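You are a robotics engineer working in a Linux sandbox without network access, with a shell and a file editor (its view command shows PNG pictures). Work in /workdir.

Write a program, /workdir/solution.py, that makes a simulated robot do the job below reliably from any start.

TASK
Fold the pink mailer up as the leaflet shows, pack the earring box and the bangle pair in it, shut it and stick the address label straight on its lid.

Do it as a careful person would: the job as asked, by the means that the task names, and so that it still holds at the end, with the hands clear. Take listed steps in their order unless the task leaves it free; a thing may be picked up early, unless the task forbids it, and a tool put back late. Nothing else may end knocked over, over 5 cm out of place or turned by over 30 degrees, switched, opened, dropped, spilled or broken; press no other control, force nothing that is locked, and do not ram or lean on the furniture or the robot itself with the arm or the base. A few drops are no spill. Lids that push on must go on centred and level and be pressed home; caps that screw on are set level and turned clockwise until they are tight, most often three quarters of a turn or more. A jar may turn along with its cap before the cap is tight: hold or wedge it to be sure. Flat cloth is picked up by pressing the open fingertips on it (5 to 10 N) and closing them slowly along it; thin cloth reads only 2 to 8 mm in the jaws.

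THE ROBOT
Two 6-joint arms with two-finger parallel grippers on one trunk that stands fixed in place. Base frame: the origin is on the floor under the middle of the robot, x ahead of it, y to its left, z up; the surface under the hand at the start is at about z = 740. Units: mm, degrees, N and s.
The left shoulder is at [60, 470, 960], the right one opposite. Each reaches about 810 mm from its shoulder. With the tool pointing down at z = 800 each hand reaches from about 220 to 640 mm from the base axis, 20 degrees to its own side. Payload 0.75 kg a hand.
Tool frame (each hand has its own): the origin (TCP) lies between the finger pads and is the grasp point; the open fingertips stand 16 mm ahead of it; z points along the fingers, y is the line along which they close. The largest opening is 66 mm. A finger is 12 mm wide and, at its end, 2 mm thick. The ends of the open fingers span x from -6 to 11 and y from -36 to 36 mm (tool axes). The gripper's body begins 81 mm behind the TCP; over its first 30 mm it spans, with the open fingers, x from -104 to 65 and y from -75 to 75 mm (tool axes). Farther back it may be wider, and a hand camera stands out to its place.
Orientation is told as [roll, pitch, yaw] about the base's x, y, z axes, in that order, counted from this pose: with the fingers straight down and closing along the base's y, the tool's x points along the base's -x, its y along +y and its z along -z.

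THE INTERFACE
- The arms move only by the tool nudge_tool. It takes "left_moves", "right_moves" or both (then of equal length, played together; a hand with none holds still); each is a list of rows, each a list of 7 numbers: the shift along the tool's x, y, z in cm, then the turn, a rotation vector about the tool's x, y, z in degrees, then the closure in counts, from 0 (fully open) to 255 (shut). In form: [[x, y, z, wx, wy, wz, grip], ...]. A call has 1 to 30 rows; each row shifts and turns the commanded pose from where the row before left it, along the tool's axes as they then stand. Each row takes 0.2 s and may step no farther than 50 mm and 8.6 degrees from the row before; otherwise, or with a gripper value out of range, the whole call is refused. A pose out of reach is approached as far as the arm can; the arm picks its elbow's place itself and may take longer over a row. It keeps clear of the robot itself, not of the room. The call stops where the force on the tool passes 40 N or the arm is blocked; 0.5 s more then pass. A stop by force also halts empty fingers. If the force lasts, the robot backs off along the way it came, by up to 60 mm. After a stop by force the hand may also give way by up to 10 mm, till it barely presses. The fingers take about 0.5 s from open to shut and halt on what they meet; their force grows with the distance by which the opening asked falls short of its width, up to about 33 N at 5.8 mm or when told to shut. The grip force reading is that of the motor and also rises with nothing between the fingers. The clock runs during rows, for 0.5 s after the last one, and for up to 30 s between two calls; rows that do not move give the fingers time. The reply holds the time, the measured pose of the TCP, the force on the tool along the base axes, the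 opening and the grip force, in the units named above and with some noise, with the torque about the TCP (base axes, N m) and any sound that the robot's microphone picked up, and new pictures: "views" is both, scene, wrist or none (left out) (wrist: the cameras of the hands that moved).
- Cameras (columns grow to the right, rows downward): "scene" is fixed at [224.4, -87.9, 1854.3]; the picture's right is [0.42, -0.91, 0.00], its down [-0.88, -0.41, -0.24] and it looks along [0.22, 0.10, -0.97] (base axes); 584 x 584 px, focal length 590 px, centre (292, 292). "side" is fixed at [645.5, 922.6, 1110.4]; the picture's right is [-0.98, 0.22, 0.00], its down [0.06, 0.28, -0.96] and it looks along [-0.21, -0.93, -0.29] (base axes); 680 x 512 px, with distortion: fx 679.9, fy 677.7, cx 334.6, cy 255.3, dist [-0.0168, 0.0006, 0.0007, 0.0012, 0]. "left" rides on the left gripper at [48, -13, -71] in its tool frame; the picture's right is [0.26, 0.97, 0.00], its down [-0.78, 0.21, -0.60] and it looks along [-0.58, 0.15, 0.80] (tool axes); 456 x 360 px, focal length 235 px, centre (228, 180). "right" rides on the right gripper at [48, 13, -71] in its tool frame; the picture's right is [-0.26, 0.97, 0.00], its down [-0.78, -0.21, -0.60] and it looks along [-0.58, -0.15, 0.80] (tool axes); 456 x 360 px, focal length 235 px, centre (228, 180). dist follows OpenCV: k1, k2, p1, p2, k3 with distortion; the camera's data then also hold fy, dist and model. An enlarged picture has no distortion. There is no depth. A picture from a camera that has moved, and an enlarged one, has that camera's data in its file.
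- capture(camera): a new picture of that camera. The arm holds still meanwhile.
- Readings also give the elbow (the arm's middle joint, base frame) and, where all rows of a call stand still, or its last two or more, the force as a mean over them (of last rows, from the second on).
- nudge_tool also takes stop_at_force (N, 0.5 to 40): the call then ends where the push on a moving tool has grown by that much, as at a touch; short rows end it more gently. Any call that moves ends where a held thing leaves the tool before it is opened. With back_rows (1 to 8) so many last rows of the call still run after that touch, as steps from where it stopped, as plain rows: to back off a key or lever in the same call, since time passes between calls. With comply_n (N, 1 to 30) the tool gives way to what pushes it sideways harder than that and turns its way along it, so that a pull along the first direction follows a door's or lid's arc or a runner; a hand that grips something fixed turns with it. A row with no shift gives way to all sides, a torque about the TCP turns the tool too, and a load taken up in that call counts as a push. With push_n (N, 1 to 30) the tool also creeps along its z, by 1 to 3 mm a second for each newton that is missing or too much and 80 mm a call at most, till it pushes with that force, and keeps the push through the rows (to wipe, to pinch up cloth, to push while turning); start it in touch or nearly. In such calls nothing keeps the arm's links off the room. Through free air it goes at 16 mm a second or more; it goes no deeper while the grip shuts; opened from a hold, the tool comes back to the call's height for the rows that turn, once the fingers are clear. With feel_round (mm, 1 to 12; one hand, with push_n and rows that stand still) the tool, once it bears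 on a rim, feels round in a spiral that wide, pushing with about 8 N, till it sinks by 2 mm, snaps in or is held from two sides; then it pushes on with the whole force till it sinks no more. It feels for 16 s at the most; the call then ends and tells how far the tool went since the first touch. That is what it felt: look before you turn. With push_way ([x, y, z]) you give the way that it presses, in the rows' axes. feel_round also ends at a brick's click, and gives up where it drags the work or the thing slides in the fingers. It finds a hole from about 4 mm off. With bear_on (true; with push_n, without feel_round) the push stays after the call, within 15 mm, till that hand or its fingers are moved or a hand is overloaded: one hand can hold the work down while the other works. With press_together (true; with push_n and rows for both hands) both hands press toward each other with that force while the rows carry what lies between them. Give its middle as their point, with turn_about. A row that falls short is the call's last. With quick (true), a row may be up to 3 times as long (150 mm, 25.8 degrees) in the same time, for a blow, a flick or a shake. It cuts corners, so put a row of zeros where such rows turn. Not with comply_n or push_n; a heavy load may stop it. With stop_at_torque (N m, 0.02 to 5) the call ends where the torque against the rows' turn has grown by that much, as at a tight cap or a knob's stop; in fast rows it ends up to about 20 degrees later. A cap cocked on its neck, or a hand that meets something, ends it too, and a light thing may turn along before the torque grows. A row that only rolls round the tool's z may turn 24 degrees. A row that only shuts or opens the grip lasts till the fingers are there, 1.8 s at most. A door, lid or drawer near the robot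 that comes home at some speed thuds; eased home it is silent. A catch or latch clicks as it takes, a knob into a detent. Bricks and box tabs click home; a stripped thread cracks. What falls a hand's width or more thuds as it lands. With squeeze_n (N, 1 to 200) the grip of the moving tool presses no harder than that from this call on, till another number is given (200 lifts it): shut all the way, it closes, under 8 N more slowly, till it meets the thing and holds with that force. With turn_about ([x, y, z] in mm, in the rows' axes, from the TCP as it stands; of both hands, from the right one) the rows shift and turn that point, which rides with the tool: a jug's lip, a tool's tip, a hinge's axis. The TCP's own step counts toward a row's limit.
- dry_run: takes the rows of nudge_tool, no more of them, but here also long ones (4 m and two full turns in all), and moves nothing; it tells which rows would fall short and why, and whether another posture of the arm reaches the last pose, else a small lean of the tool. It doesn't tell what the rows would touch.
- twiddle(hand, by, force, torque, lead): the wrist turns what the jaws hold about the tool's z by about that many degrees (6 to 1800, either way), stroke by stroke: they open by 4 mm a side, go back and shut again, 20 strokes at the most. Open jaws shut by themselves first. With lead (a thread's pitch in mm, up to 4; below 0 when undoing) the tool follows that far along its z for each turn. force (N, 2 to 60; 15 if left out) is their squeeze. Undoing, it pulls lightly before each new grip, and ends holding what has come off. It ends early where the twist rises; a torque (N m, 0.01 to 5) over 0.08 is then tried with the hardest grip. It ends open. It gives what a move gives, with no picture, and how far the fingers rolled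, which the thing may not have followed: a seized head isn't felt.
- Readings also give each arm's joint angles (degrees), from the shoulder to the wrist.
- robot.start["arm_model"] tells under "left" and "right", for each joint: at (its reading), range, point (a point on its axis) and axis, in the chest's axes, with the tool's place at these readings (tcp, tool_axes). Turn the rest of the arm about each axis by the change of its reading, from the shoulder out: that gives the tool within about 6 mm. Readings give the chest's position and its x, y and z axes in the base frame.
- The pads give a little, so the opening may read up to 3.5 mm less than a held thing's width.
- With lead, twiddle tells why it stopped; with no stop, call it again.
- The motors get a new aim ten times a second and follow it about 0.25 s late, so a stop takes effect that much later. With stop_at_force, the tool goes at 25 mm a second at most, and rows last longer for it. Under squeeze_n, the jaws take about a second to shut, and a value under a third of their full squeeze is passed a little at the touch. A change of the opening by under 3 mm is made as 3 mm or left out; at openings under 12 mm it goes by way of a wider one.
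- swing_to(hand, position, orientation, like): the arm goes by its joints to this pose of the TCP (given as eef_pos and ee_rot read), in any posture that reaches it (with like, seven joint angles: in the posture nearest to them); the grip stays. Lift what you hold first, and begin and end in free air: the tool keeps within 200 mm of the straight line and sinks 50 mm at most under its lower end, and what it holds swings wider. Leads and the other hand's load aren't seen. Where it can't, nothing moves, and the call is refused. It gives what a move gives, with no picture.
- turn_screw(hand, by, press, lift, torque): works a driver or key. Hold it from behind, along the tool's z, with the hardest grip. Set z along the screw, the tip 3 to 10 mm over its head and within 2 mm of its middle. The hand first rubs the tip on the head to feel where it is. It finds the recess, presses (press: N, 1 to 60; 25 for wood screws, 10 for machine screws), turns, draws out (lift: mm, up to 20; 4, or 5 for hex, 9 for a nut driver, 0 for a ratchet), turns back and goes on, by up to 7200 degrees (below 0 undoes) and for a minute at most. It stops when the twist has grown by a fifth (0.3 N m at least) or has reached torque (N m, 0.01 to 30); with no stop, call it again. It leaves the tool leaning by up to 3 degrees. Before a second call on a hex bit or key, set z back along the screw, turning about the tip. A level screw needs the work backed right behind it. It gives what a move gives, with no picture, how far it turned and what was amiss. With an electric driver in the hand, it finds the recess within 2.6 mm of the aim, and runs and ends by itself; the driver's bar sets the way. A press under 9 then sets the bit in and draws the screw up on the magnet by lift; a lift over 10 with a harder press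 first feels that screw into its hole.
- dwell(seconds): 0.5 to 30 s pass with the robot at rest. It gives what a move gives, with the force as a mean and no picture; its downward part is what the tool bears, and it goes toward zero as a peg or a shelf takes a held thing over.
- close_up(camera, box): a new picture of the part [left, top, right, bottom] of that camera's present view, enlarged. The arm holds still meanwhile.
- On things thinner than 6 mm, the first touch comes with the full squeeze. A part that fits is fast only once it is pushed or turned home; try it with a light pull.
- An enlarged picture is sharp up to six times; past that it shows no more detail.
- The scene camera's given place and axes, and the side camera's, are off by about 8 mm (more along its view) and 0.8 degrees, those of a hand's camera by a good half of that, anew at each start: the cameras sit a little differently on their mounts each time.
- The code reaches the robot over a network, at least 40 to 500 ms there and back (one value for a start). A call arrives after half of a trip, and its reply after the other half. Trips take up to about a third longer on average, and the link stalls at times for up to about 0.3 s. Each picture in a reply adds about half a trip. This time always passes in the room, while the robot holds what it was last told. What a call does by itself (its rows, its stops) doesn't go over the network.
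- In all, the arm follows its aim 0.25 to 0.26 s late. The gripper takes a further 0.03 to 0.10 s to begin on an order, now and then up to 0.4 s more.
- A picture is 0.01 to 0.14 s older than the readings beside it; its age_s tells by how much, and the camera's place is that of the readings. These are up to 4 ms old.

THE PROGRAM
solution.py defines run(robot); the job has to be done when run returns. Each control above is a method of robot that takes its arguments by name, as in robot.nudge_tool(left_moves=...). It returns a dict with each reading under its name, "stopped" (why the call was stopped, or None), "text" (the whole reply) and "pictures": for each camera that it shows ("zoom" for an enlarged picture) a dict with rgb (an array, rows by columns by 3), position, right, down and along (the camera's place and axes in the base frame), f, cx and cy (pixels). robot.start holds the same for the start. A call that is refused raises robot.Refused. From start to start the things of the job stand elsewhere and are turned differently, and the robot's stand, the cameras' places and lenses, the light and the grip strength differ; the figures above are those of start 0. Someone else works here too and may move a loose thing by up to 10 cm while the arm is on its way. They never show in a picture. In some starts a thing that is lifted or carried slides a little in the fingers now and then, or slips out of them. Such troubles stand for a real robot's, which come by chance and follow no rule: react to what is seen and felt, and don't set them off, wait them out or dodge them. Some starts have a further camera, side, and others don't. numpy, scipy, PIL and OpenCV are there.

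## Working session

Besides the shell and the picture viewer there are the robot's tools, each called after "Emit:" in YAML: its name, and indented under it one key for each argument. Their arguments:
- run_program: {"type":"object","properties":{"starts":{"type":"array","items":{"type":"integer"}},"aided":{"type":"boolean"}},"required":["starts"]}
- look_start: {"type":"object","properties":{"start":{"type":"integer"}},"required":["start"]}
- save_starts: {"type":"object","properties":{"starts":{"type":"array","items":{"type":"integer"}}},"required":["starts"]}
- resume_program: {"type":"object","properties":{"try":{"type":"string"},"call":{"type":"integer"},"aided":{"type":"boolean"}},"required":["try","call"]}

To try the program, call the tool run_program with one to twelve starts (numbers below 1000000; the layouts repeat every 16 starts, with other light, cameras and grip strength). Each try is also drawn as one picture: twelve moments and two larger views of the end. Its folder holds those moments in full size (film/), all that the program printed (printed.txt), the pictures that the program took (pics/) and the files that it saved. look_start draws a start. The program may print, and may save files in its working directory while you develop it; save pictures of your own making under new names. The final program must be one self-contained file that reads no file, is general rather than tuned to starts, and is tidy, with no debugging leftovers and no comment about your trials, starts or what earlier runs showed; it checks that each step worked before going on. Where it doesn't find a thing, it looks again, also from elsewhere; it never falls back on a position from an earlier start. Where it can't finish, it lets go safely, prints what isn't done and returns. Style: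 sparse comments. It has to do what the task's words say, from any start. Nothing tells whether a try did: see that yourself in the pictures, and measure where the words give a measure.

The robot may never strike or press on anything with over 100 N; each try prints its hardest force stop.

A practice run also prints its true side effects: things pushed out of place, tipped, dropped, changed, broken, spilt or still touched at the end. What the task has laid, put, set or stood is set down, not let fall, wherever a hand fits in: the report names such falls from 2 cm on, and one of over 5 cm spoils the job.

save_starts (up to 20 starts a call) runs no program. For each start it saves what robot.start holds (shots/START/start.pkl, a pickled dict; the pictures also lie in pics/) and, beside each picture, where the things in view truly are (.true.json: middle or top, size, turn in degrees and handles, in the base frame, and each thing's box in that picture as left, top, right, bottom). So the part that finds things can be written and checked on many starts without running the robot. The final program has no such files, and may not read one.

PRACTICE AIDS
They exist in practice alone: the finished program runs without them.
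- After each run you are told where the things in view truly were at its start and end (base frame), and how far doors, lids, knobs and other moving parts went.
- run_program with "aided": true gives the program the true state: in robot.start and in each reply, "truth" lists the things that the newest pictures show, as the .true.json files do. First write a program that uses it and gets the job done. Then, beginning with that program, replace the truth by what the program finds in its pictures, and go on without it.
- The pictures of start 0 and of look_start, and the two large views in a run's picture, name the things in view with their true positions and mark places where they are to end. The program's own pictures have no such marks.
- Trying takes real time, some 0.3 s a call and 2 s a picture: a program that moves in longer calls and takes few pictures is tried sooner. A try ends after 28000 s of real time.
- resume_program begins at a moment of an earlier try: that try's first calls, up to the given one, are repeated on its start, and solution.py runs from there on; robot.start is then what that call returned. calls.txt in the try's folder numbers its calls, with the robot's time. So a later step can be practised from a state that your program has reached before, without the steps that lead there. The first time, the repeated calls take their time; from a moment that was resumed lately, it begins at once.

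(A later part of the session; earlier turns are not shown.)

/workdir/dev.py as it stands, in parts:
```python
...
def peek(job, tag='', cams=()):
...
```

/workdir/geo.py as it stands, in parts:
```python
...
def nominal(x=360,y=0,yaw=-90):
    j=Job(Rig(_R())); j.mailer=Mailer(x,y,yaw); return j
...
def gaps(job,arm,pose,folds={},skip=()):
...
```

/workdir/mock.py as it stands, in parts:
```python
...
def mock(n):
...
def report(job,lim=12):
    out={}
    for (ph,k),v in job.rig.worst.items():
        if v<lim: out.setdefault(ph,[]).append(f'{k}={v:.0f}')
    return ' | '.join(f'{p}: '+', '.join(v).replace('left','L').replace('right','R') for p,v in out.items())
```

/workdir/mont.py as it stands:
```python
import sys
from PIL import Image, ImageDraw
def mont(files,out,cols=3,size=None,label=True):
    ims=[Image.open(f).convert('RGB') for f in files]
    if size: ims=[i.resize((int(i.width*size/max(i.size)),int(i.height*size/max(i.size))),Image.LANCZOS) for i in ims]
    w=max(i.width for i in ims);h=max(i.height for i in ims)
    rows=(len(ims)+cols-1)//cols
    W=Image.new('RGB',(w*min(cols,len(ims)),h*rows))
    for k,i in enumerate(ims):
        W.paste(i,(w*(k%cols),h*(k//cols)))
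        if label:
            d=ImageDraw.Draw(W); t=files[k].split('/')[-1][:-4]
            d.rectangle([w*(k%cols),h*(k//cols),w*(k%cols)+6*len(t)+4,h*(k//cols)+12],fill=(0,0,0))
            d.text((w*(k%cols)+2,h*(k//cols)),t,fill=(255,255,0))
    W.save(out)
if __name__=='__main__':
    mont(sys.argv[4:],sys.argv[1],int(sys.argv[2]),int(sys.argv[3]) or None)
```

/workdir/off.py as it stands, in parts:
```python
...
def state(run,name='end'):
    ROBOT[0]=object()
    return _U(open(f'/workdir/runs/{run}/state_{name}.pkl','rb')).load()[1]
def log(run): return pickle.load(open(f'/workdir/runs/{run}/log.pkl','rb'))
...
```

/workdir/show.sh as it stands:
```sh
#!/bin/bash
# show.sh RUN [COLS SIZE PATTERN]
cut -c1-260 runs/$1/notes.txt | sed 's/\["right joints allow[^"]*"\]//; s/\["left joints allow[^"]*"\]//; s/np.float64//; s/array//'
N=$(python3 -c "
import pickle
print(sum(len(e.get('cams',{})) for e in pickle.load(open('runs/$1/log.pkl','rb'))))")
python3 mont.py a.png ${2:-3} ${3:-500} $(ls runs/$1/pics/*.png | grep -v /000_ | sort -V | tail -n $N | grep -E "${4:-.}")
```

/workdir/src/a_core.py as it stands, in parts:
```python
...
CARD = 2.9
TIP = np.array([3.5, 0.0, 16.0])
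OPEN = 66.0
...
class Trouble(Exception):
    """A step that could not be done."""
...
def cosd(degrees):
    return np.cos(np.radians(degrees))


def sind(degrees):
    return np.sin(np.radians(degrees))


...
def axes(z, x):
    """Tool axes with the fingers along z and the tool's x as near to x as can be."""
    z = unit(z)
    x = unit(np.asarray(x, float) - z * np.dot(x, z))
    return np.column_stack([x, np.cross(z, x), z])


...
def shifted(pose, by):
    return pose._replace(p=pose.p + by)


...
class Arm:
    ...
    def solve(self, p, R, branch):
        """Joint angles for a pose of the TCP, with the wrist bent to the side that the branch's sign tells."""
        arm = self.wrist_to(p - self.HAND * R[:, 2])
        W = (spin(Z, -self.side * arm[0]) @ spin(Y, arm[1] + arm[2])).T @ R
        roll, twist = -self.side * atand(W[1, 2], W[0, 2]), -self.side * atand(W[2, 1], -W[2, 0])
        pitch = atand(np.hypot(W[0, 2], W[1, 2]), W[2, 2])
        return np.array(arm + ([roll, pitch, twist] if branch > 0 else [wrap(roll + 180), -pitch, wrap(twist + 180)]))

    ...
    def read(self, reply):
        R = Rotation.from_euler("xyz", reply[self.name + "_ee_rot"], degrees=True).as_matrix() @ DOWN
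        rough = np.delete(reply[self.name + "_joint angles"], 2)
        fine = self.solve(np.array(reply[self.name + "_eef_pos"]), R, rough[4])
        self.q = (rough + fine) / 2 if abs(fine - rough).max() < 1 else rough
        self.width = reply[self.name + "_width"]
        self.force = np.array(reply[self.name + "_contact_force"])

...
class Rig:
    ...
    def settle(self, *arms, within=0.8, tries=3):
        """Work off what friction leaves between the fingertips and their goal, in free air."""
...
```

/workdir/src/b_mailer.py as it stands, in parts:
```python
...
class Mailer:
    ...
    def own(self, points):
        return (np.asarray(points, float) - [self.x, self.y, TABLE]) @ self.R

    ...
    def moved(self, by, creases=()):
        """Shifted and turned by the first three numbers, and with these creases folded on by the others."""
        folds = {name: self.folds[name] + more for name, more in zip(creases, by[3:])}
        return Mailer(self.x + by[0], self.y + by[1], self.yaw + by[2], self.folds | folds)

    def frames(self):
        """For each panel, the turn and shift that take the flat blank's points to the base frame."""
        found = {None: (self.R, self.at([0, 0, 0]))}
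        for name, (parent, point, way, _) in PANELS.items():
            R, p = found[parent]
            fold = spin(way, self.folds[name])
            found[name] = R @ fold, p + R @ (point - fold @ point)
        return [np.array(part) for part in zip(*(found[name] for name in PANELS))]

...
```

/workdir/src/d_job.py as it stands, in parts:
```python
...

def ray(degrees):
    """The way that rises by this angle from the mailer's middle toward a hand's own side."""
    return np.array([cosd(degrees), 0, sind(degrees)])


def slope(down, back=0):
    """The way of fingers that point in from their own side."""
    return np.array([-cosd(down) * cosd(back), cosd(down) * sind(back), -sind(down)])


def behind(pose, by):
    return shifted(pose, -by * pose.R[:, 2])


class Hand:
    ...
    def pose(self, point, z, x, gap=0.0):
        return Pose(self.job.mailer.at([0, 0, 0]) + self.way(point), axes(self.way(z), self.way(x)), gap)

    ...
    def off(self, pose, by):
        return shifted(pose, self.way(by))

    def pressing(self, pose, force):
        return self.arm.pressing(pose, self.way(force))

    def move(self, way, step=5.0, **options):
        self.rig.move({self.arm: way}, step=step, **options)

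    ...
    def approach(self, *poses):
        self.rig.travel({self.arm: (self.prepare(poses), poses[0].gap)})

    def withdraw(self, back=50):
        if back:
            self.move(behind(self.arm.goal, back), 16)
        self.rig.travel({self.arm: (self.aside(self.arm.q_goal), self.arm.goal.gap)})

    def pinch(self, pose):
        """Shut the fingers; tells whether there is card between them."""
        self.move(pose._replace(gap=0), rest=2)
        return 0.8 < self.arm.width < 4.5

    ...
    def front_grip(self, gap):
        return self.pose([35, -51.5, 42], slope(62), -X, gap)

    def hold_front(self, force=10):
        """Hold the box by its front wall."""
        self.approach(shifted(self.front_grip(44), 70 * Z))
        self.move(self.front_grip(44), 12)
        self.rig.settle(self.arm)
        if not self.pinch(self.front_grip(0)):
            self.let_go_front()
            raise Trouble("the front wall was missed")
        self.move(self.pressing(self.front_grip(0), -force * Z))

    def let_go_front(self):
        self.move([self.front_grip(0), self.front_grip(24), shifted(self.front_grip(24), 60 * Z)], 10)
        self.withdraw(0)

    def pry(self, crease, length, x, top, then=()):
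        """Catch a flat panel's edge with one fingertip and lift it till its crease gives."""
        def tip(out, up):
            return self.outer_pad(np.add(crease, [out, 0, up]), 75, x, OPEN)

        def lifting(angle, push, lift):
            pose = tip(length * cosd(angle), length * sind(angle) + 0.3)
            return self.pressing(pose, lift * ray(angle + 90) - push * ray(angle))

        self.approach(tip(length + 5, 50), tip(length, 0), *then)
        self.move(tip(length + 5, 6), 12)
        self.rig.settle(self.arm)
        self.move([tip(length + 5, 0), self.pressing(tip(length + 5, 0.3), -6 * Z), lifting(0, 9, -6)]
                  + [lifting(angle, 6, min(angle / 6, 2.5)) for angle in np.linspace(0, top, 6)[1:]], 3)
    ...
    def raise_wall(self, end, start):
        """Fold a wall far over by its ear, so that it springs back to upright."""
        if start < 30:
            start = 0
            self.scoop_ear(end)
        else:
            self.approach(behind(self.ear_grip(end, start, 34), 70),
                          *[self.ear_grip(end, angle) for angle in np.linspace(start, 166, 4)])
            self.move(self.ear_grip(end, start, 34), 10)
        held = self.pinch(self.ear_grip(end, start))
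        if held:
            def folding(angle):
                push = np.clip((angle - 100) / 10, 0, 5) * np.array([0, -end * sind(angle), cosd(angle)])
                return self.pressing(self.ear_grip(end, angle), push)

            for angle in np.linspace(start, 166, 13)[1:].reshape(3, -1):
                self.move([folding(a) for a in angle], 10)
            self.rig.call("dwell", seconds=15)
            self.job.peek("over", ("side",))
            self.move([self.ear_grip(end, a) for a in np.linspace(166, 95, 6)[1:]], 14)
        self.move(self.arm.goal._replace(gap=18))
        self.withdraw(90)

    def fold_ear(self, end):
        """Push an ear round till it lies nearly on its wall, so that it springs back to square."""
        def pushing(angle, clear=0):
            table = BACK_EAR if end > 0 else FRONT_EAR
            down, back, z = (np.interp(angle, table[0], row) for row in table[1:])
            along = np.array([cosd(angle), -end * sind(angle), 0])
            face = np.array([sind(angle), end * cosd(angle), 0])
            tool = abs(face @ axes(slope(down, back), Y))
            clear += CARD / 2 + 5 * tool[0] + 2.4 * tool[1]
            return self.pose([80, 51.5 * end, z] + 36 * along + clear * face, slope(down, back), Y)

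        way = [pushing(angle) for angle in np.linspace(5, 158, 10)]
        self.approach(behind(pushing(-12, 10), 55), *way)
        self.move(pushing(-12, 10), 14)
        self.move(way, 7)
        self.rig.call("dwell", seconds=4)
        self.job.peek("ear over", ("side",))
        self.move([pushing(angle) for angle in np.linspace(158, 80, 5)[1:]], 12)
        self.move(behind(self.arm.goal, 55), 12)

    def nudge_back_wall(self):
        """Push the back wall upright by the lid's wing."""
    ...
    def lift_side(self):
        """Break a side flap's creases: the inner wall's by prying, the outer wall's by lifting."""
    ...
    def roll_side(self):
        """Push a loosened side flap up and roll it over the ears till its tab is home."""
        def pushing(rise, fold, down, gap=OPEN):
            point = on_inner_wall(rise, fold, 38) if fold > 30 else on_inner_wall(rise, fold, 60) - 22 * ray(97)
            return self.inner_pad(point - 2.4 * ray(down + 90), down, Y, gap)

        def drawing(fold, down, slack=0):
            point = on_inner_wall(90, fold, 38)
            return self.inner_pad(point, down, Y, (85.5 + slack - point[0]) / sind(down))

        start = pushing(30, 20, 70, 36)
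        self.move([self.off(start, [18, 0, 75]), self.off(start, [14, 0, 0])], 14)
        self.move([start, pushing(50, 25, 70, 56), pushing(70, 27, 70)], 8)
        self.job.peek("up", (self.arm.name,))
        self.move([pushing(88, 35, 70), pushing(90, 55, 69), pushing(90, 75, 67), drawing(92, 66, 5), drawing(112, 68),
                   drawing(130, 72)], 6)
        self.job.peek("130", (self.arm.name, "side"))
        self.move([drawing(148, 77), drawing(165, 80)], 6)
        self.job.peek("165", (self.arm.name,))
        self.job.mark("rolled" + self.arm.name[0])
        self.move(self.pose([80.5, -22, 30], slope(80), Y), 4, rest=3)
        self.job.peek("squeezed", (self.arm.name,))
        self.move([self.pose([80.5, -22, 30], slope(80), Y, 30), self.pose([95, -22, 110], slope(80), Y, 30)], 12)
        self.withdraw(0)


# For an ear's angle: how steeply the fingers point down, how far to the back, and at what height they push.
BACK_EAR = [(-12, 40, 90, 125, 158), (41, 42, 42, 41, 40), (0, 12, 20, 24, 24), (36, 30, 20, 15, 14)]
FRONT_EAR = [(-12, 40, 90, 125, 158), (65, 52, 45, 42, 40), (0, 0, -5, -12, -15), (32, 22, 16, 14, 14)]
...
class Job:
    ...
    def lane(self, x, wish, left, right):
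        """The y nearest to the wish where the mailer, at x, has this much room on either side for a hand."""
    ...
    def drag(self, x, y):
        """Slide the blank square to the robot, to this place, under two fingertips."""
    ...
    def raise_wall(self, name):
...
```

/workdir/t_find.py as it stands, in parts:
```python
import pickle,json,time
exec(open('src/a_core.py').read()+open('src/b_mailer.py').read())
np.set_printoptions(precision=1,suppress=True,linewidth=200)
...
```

```bash
cd /workdir; cut -c1-200 runs/032_start3/notes.txt | grep -v '^ \|^Trace' | head -60; ./show.sh 032_start4 5 330 '_(0[3-9]|[1-9])|zoom' > /dev/null; cut -c1-200 runs/032_start4/notes.txt; ls runs/032_start4/pics | tr '\n' ' '; cat runs/032_start4/states.txt | tr '\n' ' '
```

```text
38 sights 11 [1.1 -0.1 0.3 -2.5 1.2 1. ] [1. 0.1 0.2 -2.1 1. 0.6]
46 look 324 -9 -91.9 n=380 
46  truth: | [-0.8 8.1 2. ] -0 0
53 look 312 -17 -90.1 n=379 
53  truth: | [-0. 7.6 2. ] 0 0
76 over L [-92.7 30.5 24.1] miss [-0. 13.6 12.9] w 4.6 F [-5 -1 7] | R [193.7 -2.8 2.1] miss [-5.8 4.6 9.1] w 0.0 F [0 1 20] 
77  truth: B=147 Lbe=-41 Lfe=2 Lo=2 Rbe=-26 Ri=2 Ro=-6 Rt=2 | [-0. 4.6 4. ] 1 2
82 look 311 -17 -89.8 n=263 B=87
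82  truth: B=87 Rbe=-12 Rfe=1 | [0.1 7.6 2. ] -0 0
92 look 355 -24 -89.9 n=216 
92  truth: Lbe=-12 | [0.1 8. 1. ] -0 0
108 over L [-87.4 -24.9 22.1] miss [7. -2.4 9.3] w 4.4 F [-4 -5 11] | R [194.8 -0.8 2.1] miss [-4.4 7.8 10.6] w 0.0 F [0 1 19] 
109  truth: F=148 Lbe=-12 Lfe=-44 Lo=2 Rbe=-12 Rfe=-36 Ri=1 Ro=-2 | [2.1 13. 2. ] -1 1
114 look 356 -25 -90.2 n=206 F=89
114  truth: B=84 F=88 Rbe=-12 Rfe=-18 | [-0.4 7.6 2. ] 0 0
122 held R [34.5 -50.9 41.4] miss [-8.3 6.8 12.8] w 1.9 F [-1 0 15] 
127 ear over L [-79.5 85.4 39.1] miss [-30.6 53. 25.1] w 0.0 F [-24 -4 26] | R [44.8 -44.1 40.3] miss [2. 13.6 11.8] w 5.5 F [10 -3 20] 
128  truth: B=96 F=98 Lbe=24 Lfe=-13 Rbe=-11 Rfe=-18 | [25.5 17.7 1. ] -17 0
135  SOUND ['stopped in row 12 (left hand): the force on the tool passed its limit at 43 N (the readings are from after the stop); the commanded pose is now the measured one']
135 Traceback (most recent call last):
<run_path>.Trouble: the arm was stopped: stopped in row 12 (left hand): the force on the tool passed its limit at 43 N (the readings are from after the stop); the commanded pose is now the measured on

47 sights 14 [0.8 0.3 0.2 -0. -3.2 -2.5] [-0.9 -0.6 0.1 0.2 1.2 2.6]
56 look 309 -76 -87.3 n=380 
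56  truth: | [-4.6 -0.9 2. ] 1 0
79 over L [-92.7 31.5 24.7] miss [0.7 14.9 14.7] w 4.9 F [-12 -3 13] | R [192.7 -0.4 5.3] miss [-4.7 7.5 10.4] w 0.0 F [3 -2 30] 
80  truth: B=146 Lbe=-39 Lo=1 Rbe=-29 | [-4.6 -0.9 1. ] 1 0
85 look 310 -75 -87.4 n=323 B=87
85  truth: B=86 Rbe=-13 Rfe=1 | [-4.5 -0.6 2. ] 0 0
95 look 357 -65 -89.4 n=240 
95  truth: Lbe=-9 | [-5.3 -1. 2. ] 0 0
117 over L [-89.4 -27.8 18.6] miss [5.6 -5.8 6.8] w 4.9 F [-11 -8 13] | R [193.5 -0.2 5.8] miss [-4.5 8.7 12.9] w 0.0 F [5 -2 29] 
118  truth: F=148 Lbe=-9 Lfe=-43 Lo=2 Rfe=-35 | [-4.2 8. 1. ] -2 0
123 look 366 -66 -91.7 n=151 F=87
123  truth: B=85 F=88 Rbe=-13 Rfe=-17 | [-4.9 -3.3 2. ] 2 0
132 held R [36.3 -51.5 42. ] miss [-5.7 6. 11.9] w 1.8 F [1 -1 17] 
137 ear over L [-50.1 32.1 11.8] miss [-1.2 -0.4 -2.2] w 0.0 F [-1 -2 2] | R [37.9 -50.1 41.8] miss [-4.1 7.5 11.6] w 2.1 F [3 0 17] 
138  truth: B=76 F=91 Lbe=144 Lfe=-12 Rfe=-17 | [1.1 -2.1 2. ] -1 0
146 ear over L [-50.9 -27.2 14.1] miss [-1.9 4.9 0.1] w 0.0 F [-2 -1 1] 
147  truth: B=76 F=90 Lbe=83 Lfe=147 Rbe=-13 Rfe=-17 | [0.1 -2.1 2. ] -1 0
151 look 365 -71 -93.6 n=257 B=77 Lbe=83 Lfe=87
151  truth: B=76 F=90 Lbe=83 Lfe=85 Rbe=-13 Rfe=-17 | [-4.8 -1.5 2. ] 1 0
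155 nudged L [-174.7 101.9 125.4] miss [0.3 1.9 0.4] w 0.0 F [2 4 0] | R [33.7 -48. 42. ] miss [-5.2 7.5 11.9] w 2.1 F [2 0 16] 
156  truth: B=87 F=90 Lbe=83 Lfe=85 Lw=2 lid=2 Rbe=-13 Rfe=-17 | [-5.8 -1.5 2. ] 2 0
167 side pinched L [-162. -21.5 40.2] miss [4.1 0.5 1.6] w 2.1 F [7 2 0] 
169 held True
169 lifted L [-150.7 -22.6 143.7] miss [-0.1 -0.6 -0.8] w 30.2 F [4 3 0] | R [32.3 -50.5 41.4] miss [-6.6 5.1 11.2] w 2.1 F [0 1 14] 
170  truth: B=85 F=90 Lfe=85 Li=16 Lw=1 Lt=8 lid=1 Rbe=-13 Rfe=-17 | [-8.6 -4.7 2. ] 3 0
172 up L [-140.1 -20.1 92.7] miss [-3.6 1.9 -0.5] w 65.8 F [-4 -2 0] 
173  truth: B=84 F=90 Lbe=85 Lfe=88 Li=23 Lw=1 Lo=66 Lt=13 Rbe=-13 Rfe=-17 | [-8.6 -4.7 2. ] 3 0
174 130 L [-70.5 -16.9 43.4] miss [-3.4 5.1 3. ] w 36.7 F [-3 -1 3] 
176  truth: B=84 F=90 Lbe=90 Lfe=90 Li=55 Lw=1 Lo=90 Lt=68 lid=1 Rfe=-17 | [-8.6 -4.7 1. ] 3 0
177 165 L [-77.8 -16.7 32.5] miss [-2.4 5.3 4.4] w 21.6 F [-4 -2 4] 
178  truth: B=84 F=90 Lbe=89 Lfe=89 Li=67 Lw=1 Lo=89 Lt=91 lid=1 Rfe=-17 | [-8.6 -4.7 1. ] 3 0
179 squeezed L [-79.5 -17.3 31.4] miss [1. 4.7 1.4] w 16.9 F [7 4 -2] 
180  truth: B=84 F=90 Lbe=89 Lfe=89 Li=76 Lw=1 Lo=89 Lt=88 Rbe=-13 Rfe=-17 | [-8.6 -4.7 2. ] 3 0
182 end 
184  truth: B=84 F=90 Lbe=83 Lfe=86 Li=40 Rbe=-13 Rfe=-17 | [-8.6 -4.7 2. ] 3 0
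000_left.json 000_left.png 000_right.json 000_right.png 000_scene.json 000_scene.png 000_side.json 000_side.png 003_scene.json 003_scene.png 007_left.json 007_left.png 010_left.json 010_left.png 014_left.json 014_left.png 017_left.json 017_left.png 021_left.json 021_left.png 025_left.json 025_left.png 029_left.json 029_left.png 034_right.json 034_right.png 038_right.json 038_right.png 041_right.json 041_right.png 045_right.json 045_right.png 048_right.json 048_right.png 052_right.json 052_right.png 056_right.json 056_right.png 070_zoom.json 070_zoom.png 102_zoom.json 102_zoom.png 108_zoom.json 108_zoom.png 120_zoom.json 120_zoom.png 148_zoom.json 148_zoom.png 153_zoom.json 153_zoom.png 170_zoom.json 170_zoom.png 181_zoom.json 181_zoom.png 185_zoom.json 185_zoom.png 191_zoom.json 191_zoom.png 206_zoom.json 206_zoom.png 210_left.json 210_left.png 212_left.json 212_left.png 213_zoom.json 213_zoom.png 215_left.json 215_left.png 217_left.json 217_left.png 220_zoom.json 220_zoom.png 221_zoom.json 221_zoom.png survey 47 placed 56 back 87 placed2 95 front 125 ears 151 lifted 170 rolledl 178 end 184 
```

```bash
cd /workdir && ls runs/032_start3/pics/*zoom.png | tail -3; python3 mont.py a.png 3 480 $(ls runs/032_start3/pics/*zoom.png | tail -1) runs/032_start4/pics/{181_zoom,185_zoom,213_zoom,215_left,217_left}.png; python3 - <<'EOF'
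import os; os.chdir('/workdir')
exec(open('/workdir/off.py').read())
j=state('032_start3','front')
for e in log('032_start3'):
    if 122<=e['n']<=127 and 'here' in e:
        print(e['n'],e['name'],e['reply']['t'],j.mailer.own(e['here']['left'][0]),j.mailer.own(e['goal']['left'][0]),e['q']['left'],e['reply']['left_contact_force'])
EOF
```

```text
runs/032_start3/pics/135_zoom.png
runs/032_start3/pics/140_zoom.png
runs/032_start3/pics/156_zoom.png
122 nudge_tool 266.1 [-262.5   71.   296.8] [-259.6   71.   291. ] [ 15.3 -11.5 127.4  81.3  32.5  66.2] [0.9, -0.4, -0.7]
123 nudge_tool 269.1 [-240.3   32.1  289.6] [-240.7   32.4  284.5] [ 16.2 -11.3 127.4  77.2  43.7 146.3] [-2.2, 1.2, -0.9]
124 nudge_tool 271.4 [-152.7   74.4   73.1] [-153.3   75.3   72.1] [ 24.9  32.8 105.7  77.   43.7 146.8] [-2.6, 1.3, 0.8]
125 nudge_tool 272.9 [-116.7   81.6   37.6] [-111.7   75.3   36. ] [ 29.   40.3  99.9  81.9  39.9 145. ] [-1.2, 1.6, 1.6]
126 nudge_tool 278.0 [-80.3  85.7  39.2] [-48.9  32.4  14. ] [ 41.6  38.  108.4 145.7  20.9  97.1] [-5.5, 25.1, 26.8]
127 dwell 282.6 [-79.5  85.4  39.1] [-48.9  32.4  14. ] [ 41.7  38.  108.3 145.8  20.9  97.1] [-3.7, 23.7, 26.0]
```

View /workdir/a.png

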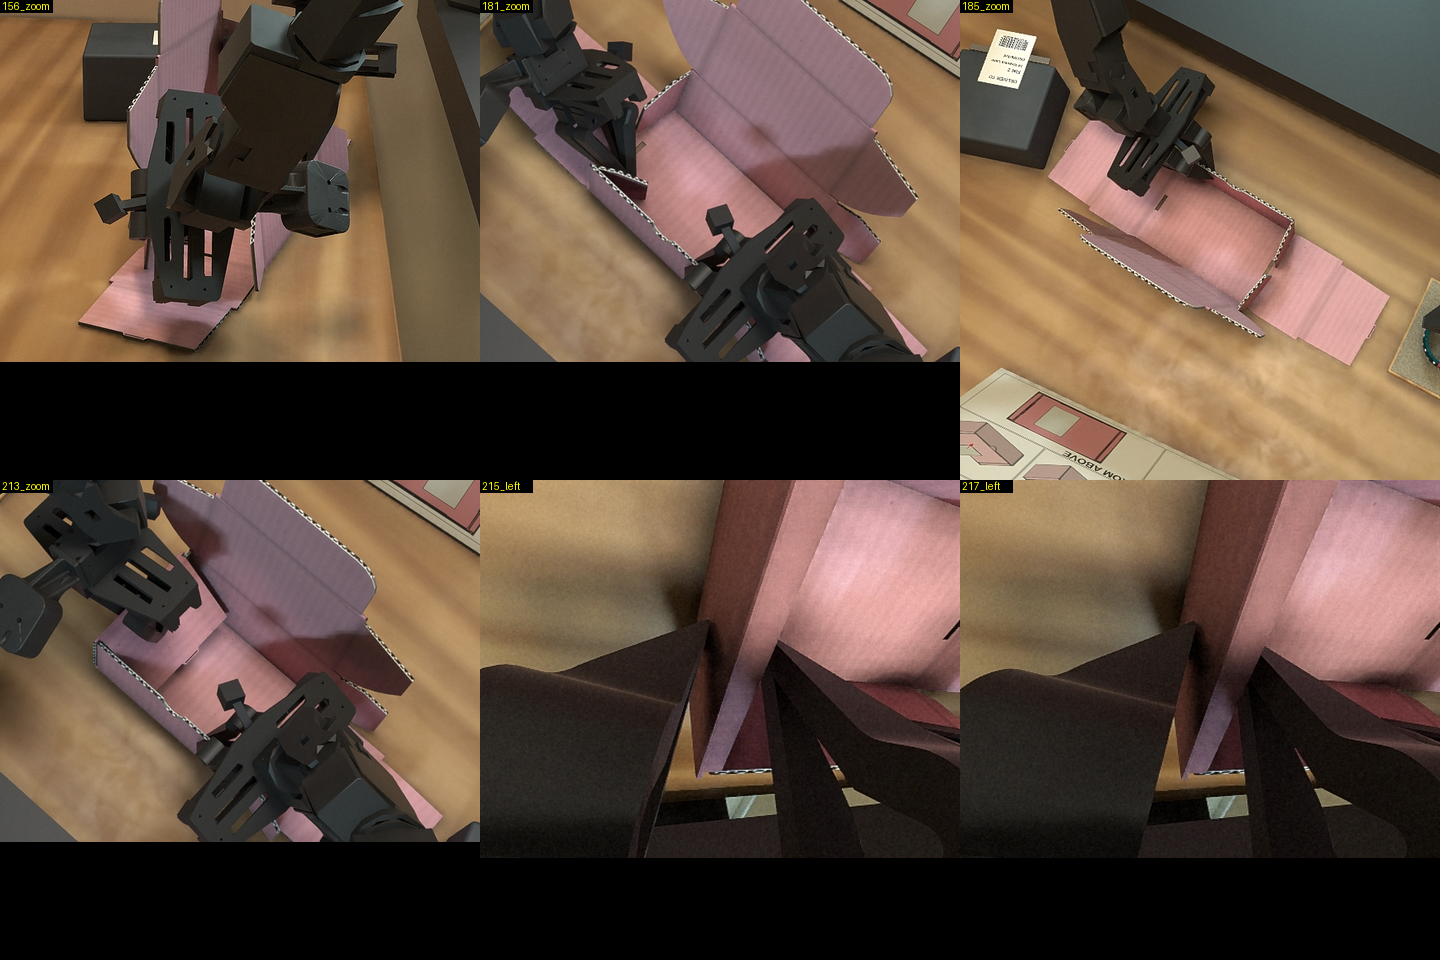

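```bash
cd /workdir && cat > t2.py <<'EOF'
from geo import *
j=nominal(360,-20); H=j.left
def pushing(T,end,angle,clear=0):
    down, back, z = (np.interp(angle, T[0], row) for row in T[1:])
    along = np.array([cosd(angle), -end * sind(angle), 0]); face = np.array([sind(angle), end * cosd(angle), 0])
    R=axes(slope(down,back),Y); tool = abs(face @ R); clear += CARD / 2 + 5 * tool[0] + 2.4 * tool[1]
    return H.pose([80, 51.5 * end, z] + 36 * along + clear * face, R[:,2], R[:,0])
def show(tag,P,folds,skip):
    g=gaps(j,H.arm,P,folds,skip); print(tag,np.round(H.arm.solve(P.p-P.R@TIP,P.R,-1)[3:]),' '.join(f'{a}:{b}={v:.0f}' for (a,b),v in sorted(g.items(),key=lambda t:t[1]) if v<14))
for T in (BACK_EAR,[(-12,15,45,75,100,125,158),(34,34,34,35,38,41,41),(0,5,20,24,24,24,24),(36,36,36,32,24,16,14)]):
  for B in (100,):
    for b in (-12,15,45,60,75,90,110,125,158):
        show((B,b),pushing(T,1,b),{'front':90,'back':B if b<100 else 88,('back ear',-1):b,('front ear',-1):-12},('tip',))
for b in (-15,15,45,60,75,90,110,125,158):
    show(b,pushing(FRONT_EAR,-1,b),{'front':90,'back':80,('back ear',-1):85,('front ear',-1):b},('tip',))
show('app',pushing(FRONT_EAR,-1,-15,22),{'front':90,'back':80,('back ear',-1):85,('front ear',-1):-15},())
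EOF
python3 t2.py
```

```text
(100, -12) [-99. -41. -37.] fing:Lbe=1
(100, 15) [-87. -35. -47.] fing:Lbe=3
(100, 45) [-71. -30. -60.] fing:Lbe=5 rail:Lw=14
(100, 60) [-63. -28. -65.] fing:Lbe=5 rail:Lw=8
(100, 75) [-55. -27. -71.] rail:Lw=1 fing:Lbe=5
(100, 90) [-48. -25. -76.] rail:Lw=1 fing:Lbe=6
(100, 110) [-41. -24. -81.] fing:Lbe=8
(100, 125) [-36. -23. -85.] fing:Lbe=8 rail:Li=13 fing:floor=14
(100, 158) [-38. -23. -82.] d405:Lfe=3 fing:Lbe=6 rail:Li=9 rail:Lt=11 rail:table=12 fing:floor=13 cam:Lw=13
(100, -12) [-89. -47. -47.] fing:Lbe=1
(100, 15) [-78. -43. -57.] fing:Lbe=5
(100, 45) [-45. -37. -82.] fing:Lbe=8
(100, 60) [-39. -36. -86.] fing:Lbe=9
(100, 75) [-33. -35. -89.] fing:Lbe=9
(100, 90) [-32. -31. -89.] fing:Lbe=7 rail:Lw=10
(100, 110) [-34. -27. -87.] fing:Lbe=9
(100, 125) [-36. -23. -84.] fing:Lbe=8 rail:Li=14
(100, 158) [-40. -21. -80.] d405:Lfe=3 fing:Lbe=6 rail:Li=12 cam:Lw=12 rail:Lt=13 fing:floor=13
-15 [-138.  -23.   14.] fing:Lfe=-3
15 [-114.  -23.  -13.] fing:Lfe=-4
45 [-96. -28. -34.] fing:Lfe=1
60 [-95. -30. -35.] fing:Lfe=3
75 [-94. -33. -37.] fing:Lfe=5
90 [-93. -35. -38.] fing:Lfe=7
110 [-95. -38. -35.] fing:Lfe=6 fing:Lbe=11
125 [-97. -41. -33.] fing:Lfe=4 fing:Lbe=9 fing:F=14
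158 [-96. -43. -33.] fing:Lfe=0 fing:F=1 rail:Li=12 fing:floor=14
app [-137.  -21.   16.] fing:Lfe=13
```

```bash
cd /workdir && python3 - <<'EOF'
s=open('src/d_job.py').read()
s=s.replace('''BACK_EAR = [(-12, 40, 90, 125, 158), (41, 42, 42, 41, 40), (0, 12, 20, 24, 24), (36, 30, 20, 15, 14)]''',
'''BACK_EAR = [(15, 45, 75, 100, 125), (34, 34, 35, 38, 41), (4, 20, 24, 24, 24), (36, 36, 32, 24, 15)]''')
s=s.replace('''        way = [pushing(angle) for angle in np.linspace(5, 158, 10)]
        self.approach(behind(pushing(-12, 10), 55), *way)
        self.move(pushing(-12, 10), 14)
        self.move(way, 7)
''','''        angles = np.linspace(5, 160, 10)
        self.approach(behind(pushing(-12, 22), 55), *map(pushing, angles))
        self.move(pushing(-12, 22), 14)
        self.move([self.pressing(pushing(angle), -2.5 * np.array([sind(angle), end * cosd(angle), 0])) for angle in angles], 7)
''')
s=s.replace('''        self.job.peek("ear over", ("side",))
''','''        self.job.peek("ear over", ("scene",))
''')
s=s.replace('''            self.job.peek("over", ("side",))\n''','')
s=s.replace('''        if not self.pinch(self.front_grip(0)):
            self.let_go_front()
            raise Trouble("the front wall was missed")
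        self.move(self.pressing(self.front_grip(0), -force * Z))

    def let_go_front(self):
        self.move([self.front_grip(0), self.front_grip(24), shifted(self.front_grip(24), 60 * Z)], 10)
        self.withdraw(0)
''','''        if not self.pinch(self.front_grip(0)):
            self.let_go()
            raise Trouble("the front wall was missed")
        if slide:
            self.job.mailer = self.job.mailer.moved([0, slide, 0])
            self.move(self.front_grip(0), 10)
        self.move(self.pressing(self.front_grip(0), -10 * Z))

    def hold_side(self):
        """Hold the box down by the outer edge of its side wall, out of the lid's way."""
        down = self.pose([83, -16, 66.5], slope(60), -X, 48)
        self.approach(self.off(down, [25, 0, 45]))
        self.move(shifted(down, 5 * Z), 12)
        self.rig.settle(self.arm)
        self.move([down, self.pressing(down, -14 * Z)], 3)

    def let_go(self):
        here = self.arm.here._replace(gap=self.arm.goal.gap)
        loose = here._replace(gap=max(here.gap, 24))
        self.move([here, loose, self.off(loose, [20, 0, 60])], 10)
        self.withdraw(0)
''').replace("def hold_front(self, force=10):","def hold_front(self, slide=0):")
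a=s.index("        start = pushing(30, 20, 70, 36)"); b=s.index("# For an ear's angle")
s=s[:a]+'''        def squeezing(z, gap):
            return self.pose([85.5 - max(gap, 11) / 2, -19, z], -Z, Y, gap)

        start = pushing(30, 20, 76, 36)
        self.approach(self.off(start, [18, 0, 75]), self.off(start, [14, 0, 0]), squeezing(12, 0))
        self.move(self.off(start, [14, 0, 0]), 14)
        self.move([start, pushing(50, 25, 74, 56), pushing(70, 27, 72)], 8)
        self.move([pushing(88, 35, 70), pushing(90, 55, 69), pushing(90, 75, 67), drawing(92, 66, 5), drawing(112, 68),
                   drawing(130, 73), drawing(146, 82), squeezing(26, 28), squeezing(13, 30)], 6)
        self.job.peek("low", (self.arm.name,))
        self.job.mark("rolled" + self.arm.name[0])
        self.move(squeezing(13, 0), 3, rest=3)
        self.job.peek("squeezed", (self.arm.name,))
        width = self.arm.width
        self.move([squeezing(13, 11)._replace(gap=26), squeezing(95, 11)._replace(gap=26)], 12)
        self.withdraw(0)
        return width < 13

    def fold_wing(self):
        """Push the lid's wing round and press it nearly flat on the lid, so that it springs back to square."""
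        hinge, rise = self.job.mailer.lid_hinge()
        inside = upright(rise + 90)

        def pushing(angle, clear=0, out=42):
            along, face = X * cosd(angle) + inside * sind(angle), X * sind(angle) - inside * cosd(angle)
            tip = 72.4 * X + hinge + 58 * upright(rise) + out * along + (CARD / 2 + 2.4 * max(cosd(angle), 0) + clear) * face
            gap = np.clip((tip - hinge) @ inside + 2 + (160 - angle) / 2.5, 8, OPEN) if angle > 90 else OPEN
            return self.pose(tip - gap / 2 * inside, slope(25), -X, gap)

        way = [pushing(angle) for angle in (5, 25, 45, 65, 85, 105, 125, 145)] + [pushing(168, out=34)]
        self.approach(behind(pushing(0, 20), 50), *way)
        self.move(pushing(0, 20), 14)
        self.move(way[:5], 7)
        self.job.peek("wing 85", ("side",))
        self.move(way[5:], 6, rest=5)
        self.job.peek("wing flat", ("side",))
        self.move(way[-2:3:-1], 12)
        self.withdraw()

    def crease_tuck(self):
        """Fold the tuck flap over once by its side edge."""
        hinge, rise = self.job.mailer.lid_hinge()

        def grip(angle, gap=0):
            along = upright(rise + angle)
            return self.pose(57 * X + hinge + LID * upright(rise) + 30 * along, -X, -along, gap)

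        way = [grip(angle) for angle in np.linspace(0, 120, 9)]
        self.approach(behind(grip(0, 40), 40), *way)
        self.move(grip(0, 40), 10)
        self.rig.settle(self.arm)
        held = self.pinch(grip(0))
        if held:
            self.move(way, 12)
            self.job.peek("tuck over", ("side",))
            self.move(way[-2:3:-1], 14)
        self.move(self.arm.goal._replace(gap=24))
        self.withdraw()
        return held

    def tuck_in(self):
        """With one finger on the lid and one on the tuck flap, lead the flap in behind the front wall."""
        hinge, start = self.job.mailer.lid_hinge()

        def straddling(rise, fold, slack=0, clear=0):
            corner, top = hinge + LID * upright(rise), upright(rise - 90)
            tip = corner + 36 * upright(rise + fold) + (CARD / 2 + clear) * upright(rise + fold - 90)
            lean = np.clip((rise - 90) / 4, 0, 15)
            gap = (CARD / 2 + slack - (tip - corner) @ top) / (upright(lean) @ top)
            pose = self.pose(tip + gap / 2 * upright(lean), -cosd(68) * X - sind(68) * upright(lean + 90), -X, gap)
            return pose, upright(rise + fold + 90) * np.clip((fold - 55) / 12, 0, 5)

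        first = straddling(start, 50, 8, 6)[0]
        closing = [straddling(rise, 116) for rise in np.linspace(start, 157, 8)]
        self.approach(shifted(first, 50 * Z), closing[-1][0])
        self.move(first, 12)
        self.move([self.pressing(*straddling(start, fold, slack)) for fold, slack in ((65, 8), (80, 7), (95, 4), (106, 1))], 5)
        self.job.peek("tuck bent", ("side",))
        self.move([self.pressing(*both) for both in closing[:6]], 6)
        self.job.peek("tuck near", ("side",))
        self.move([self.pressing(*both) for both in closing[6:]], 4)
        self.job.peek("tuck in", ("side",))
        loose = closing[-1][0]._replace(gap=OPEN)
        self.move([loose, behind(loose, 50)], 10)
        self.job.peek("let go", ("side",))

    def press_lid(self):
        def tip(rise, up=0):
            return self.pose([15, 51.5, 64.5] + 85 * upright(rise) + (CARD / 2 + up) * Z, slope(75), -X)

        self.approach(tip(150, 20))
        self.move([tip(150), tip(165), tip(180), self.pressing(tip(180), -8 * Z)], 5)


'''+s[b:]
s=s.replace('''def slope(down''','''def upright(degrees):
    """The way that rises by this angle from the mailer's back, over the top and to its front."""
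    return np.array([0, cosd(degrees), sind(degrees)])


def slope(down''')
s=s.replace('''def ray(degrees)''','''LID = 99.7


def ray(degrees)''')
open('src/d_job.py','w').write(s)
s=open('src/b_mailer.py').read()
s=s.replace('''    def frames(self):''','''    def lid_hinge(self):
        """The middle of the lid's crease in the mailer's axes, and the lid's angle from the back."""
        back = self.folds["back"]
        return np.array([0, 51.5 + 63.1 * cosd(back), CARD / 2 + 63.1 * sind(back)]), back + self.folds["lid"]

    def frames(self):''')
open('src/b_mailer.py','w').write(s)
EOF
cat > t1.py <<'EOF'
from mock import *
for n in (map(int,sys.argv[1:]) if sys.argv[1:] else range(16)):
    job=mock(n); rig=job.rig; L,R=job.hands; ys=[]
    try:
        rig.phase='drag'; ys.append(job.lane(305,-20,242,234)); job.drag(305,ys[-1])
        rig.phase='back'; job.raise_wall('back')
        rig.phase='drag2'; ys.append(job.lane(360,-20,242,234)); job.drag(360,ys[-1])
        rig.phase='front'; job.raise_wall('front')
        for H,O in ((L,R),(R,L)):
            t=H.arm.name[0]
            rig.phase='hold'+t; O.hold_front(job.lane(360,20,110,318)-job.mailer.y if H is R else 0); ys.append(job.mailer.y)
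            rig.phase='bear'+t; H.fold_ear(1); rig.phase='fear'+t; H.fold_ear(-1)
            rig.phase='nudge'+t; H.nudge_back_wall()
            rig.phase='lift'+t; H.lift_side()
            rig.phase='roll'+t; H.roll_side(); O.let_go()
        t0=rig.t
        rig.phase='wingr'; L.hold_side(); R.fold_wing(); L.let_go()
        rig.phase='tuck'; R.hold_side(); L.crease_tuck()
        rig.phase='wingl'; L.fold_wing()
        rig.phase='in'; L.tuck_in()
        rig.phase='press'; L.press_lid(); R.let_go()
    except Trouble as e: print('TROUBLE',rig.phase,e,traceback.extract_tb(sys.exc_info()[2])[1].line)
    print(n,np.round(ys),f't={rig.t:.0f} sw={rig.swings}',report(job,9))
EOF
python3 t1.py 3 4 5 14 15
```

```text
3 [-20. -20. -20.  47.] t=555 sw=10 rolll: hands=9 | rollr: hands=9 | wingr: R feeder=6
4 [-69. -66. -66.  29.] t=562 sw=10 front: R feeder=-2 | rolll: hands=9 | rollr: hands=9
5 [ 17.  17.  17. 101.] t=562 sw=10 front: R feeder=2 | rollr: hands=8
14 [-20.  39.  39. 123.] t=567 sw=12 front: R feeder=8, R label=8 | bearr: R sing=8 | rollr: hands=8 | wingr: R feeder=9
TROUBLE rolll out of the left arm's reach 
15 [ -82. -135. -135.] t=307 sw=8 bearl: L sing=7
```

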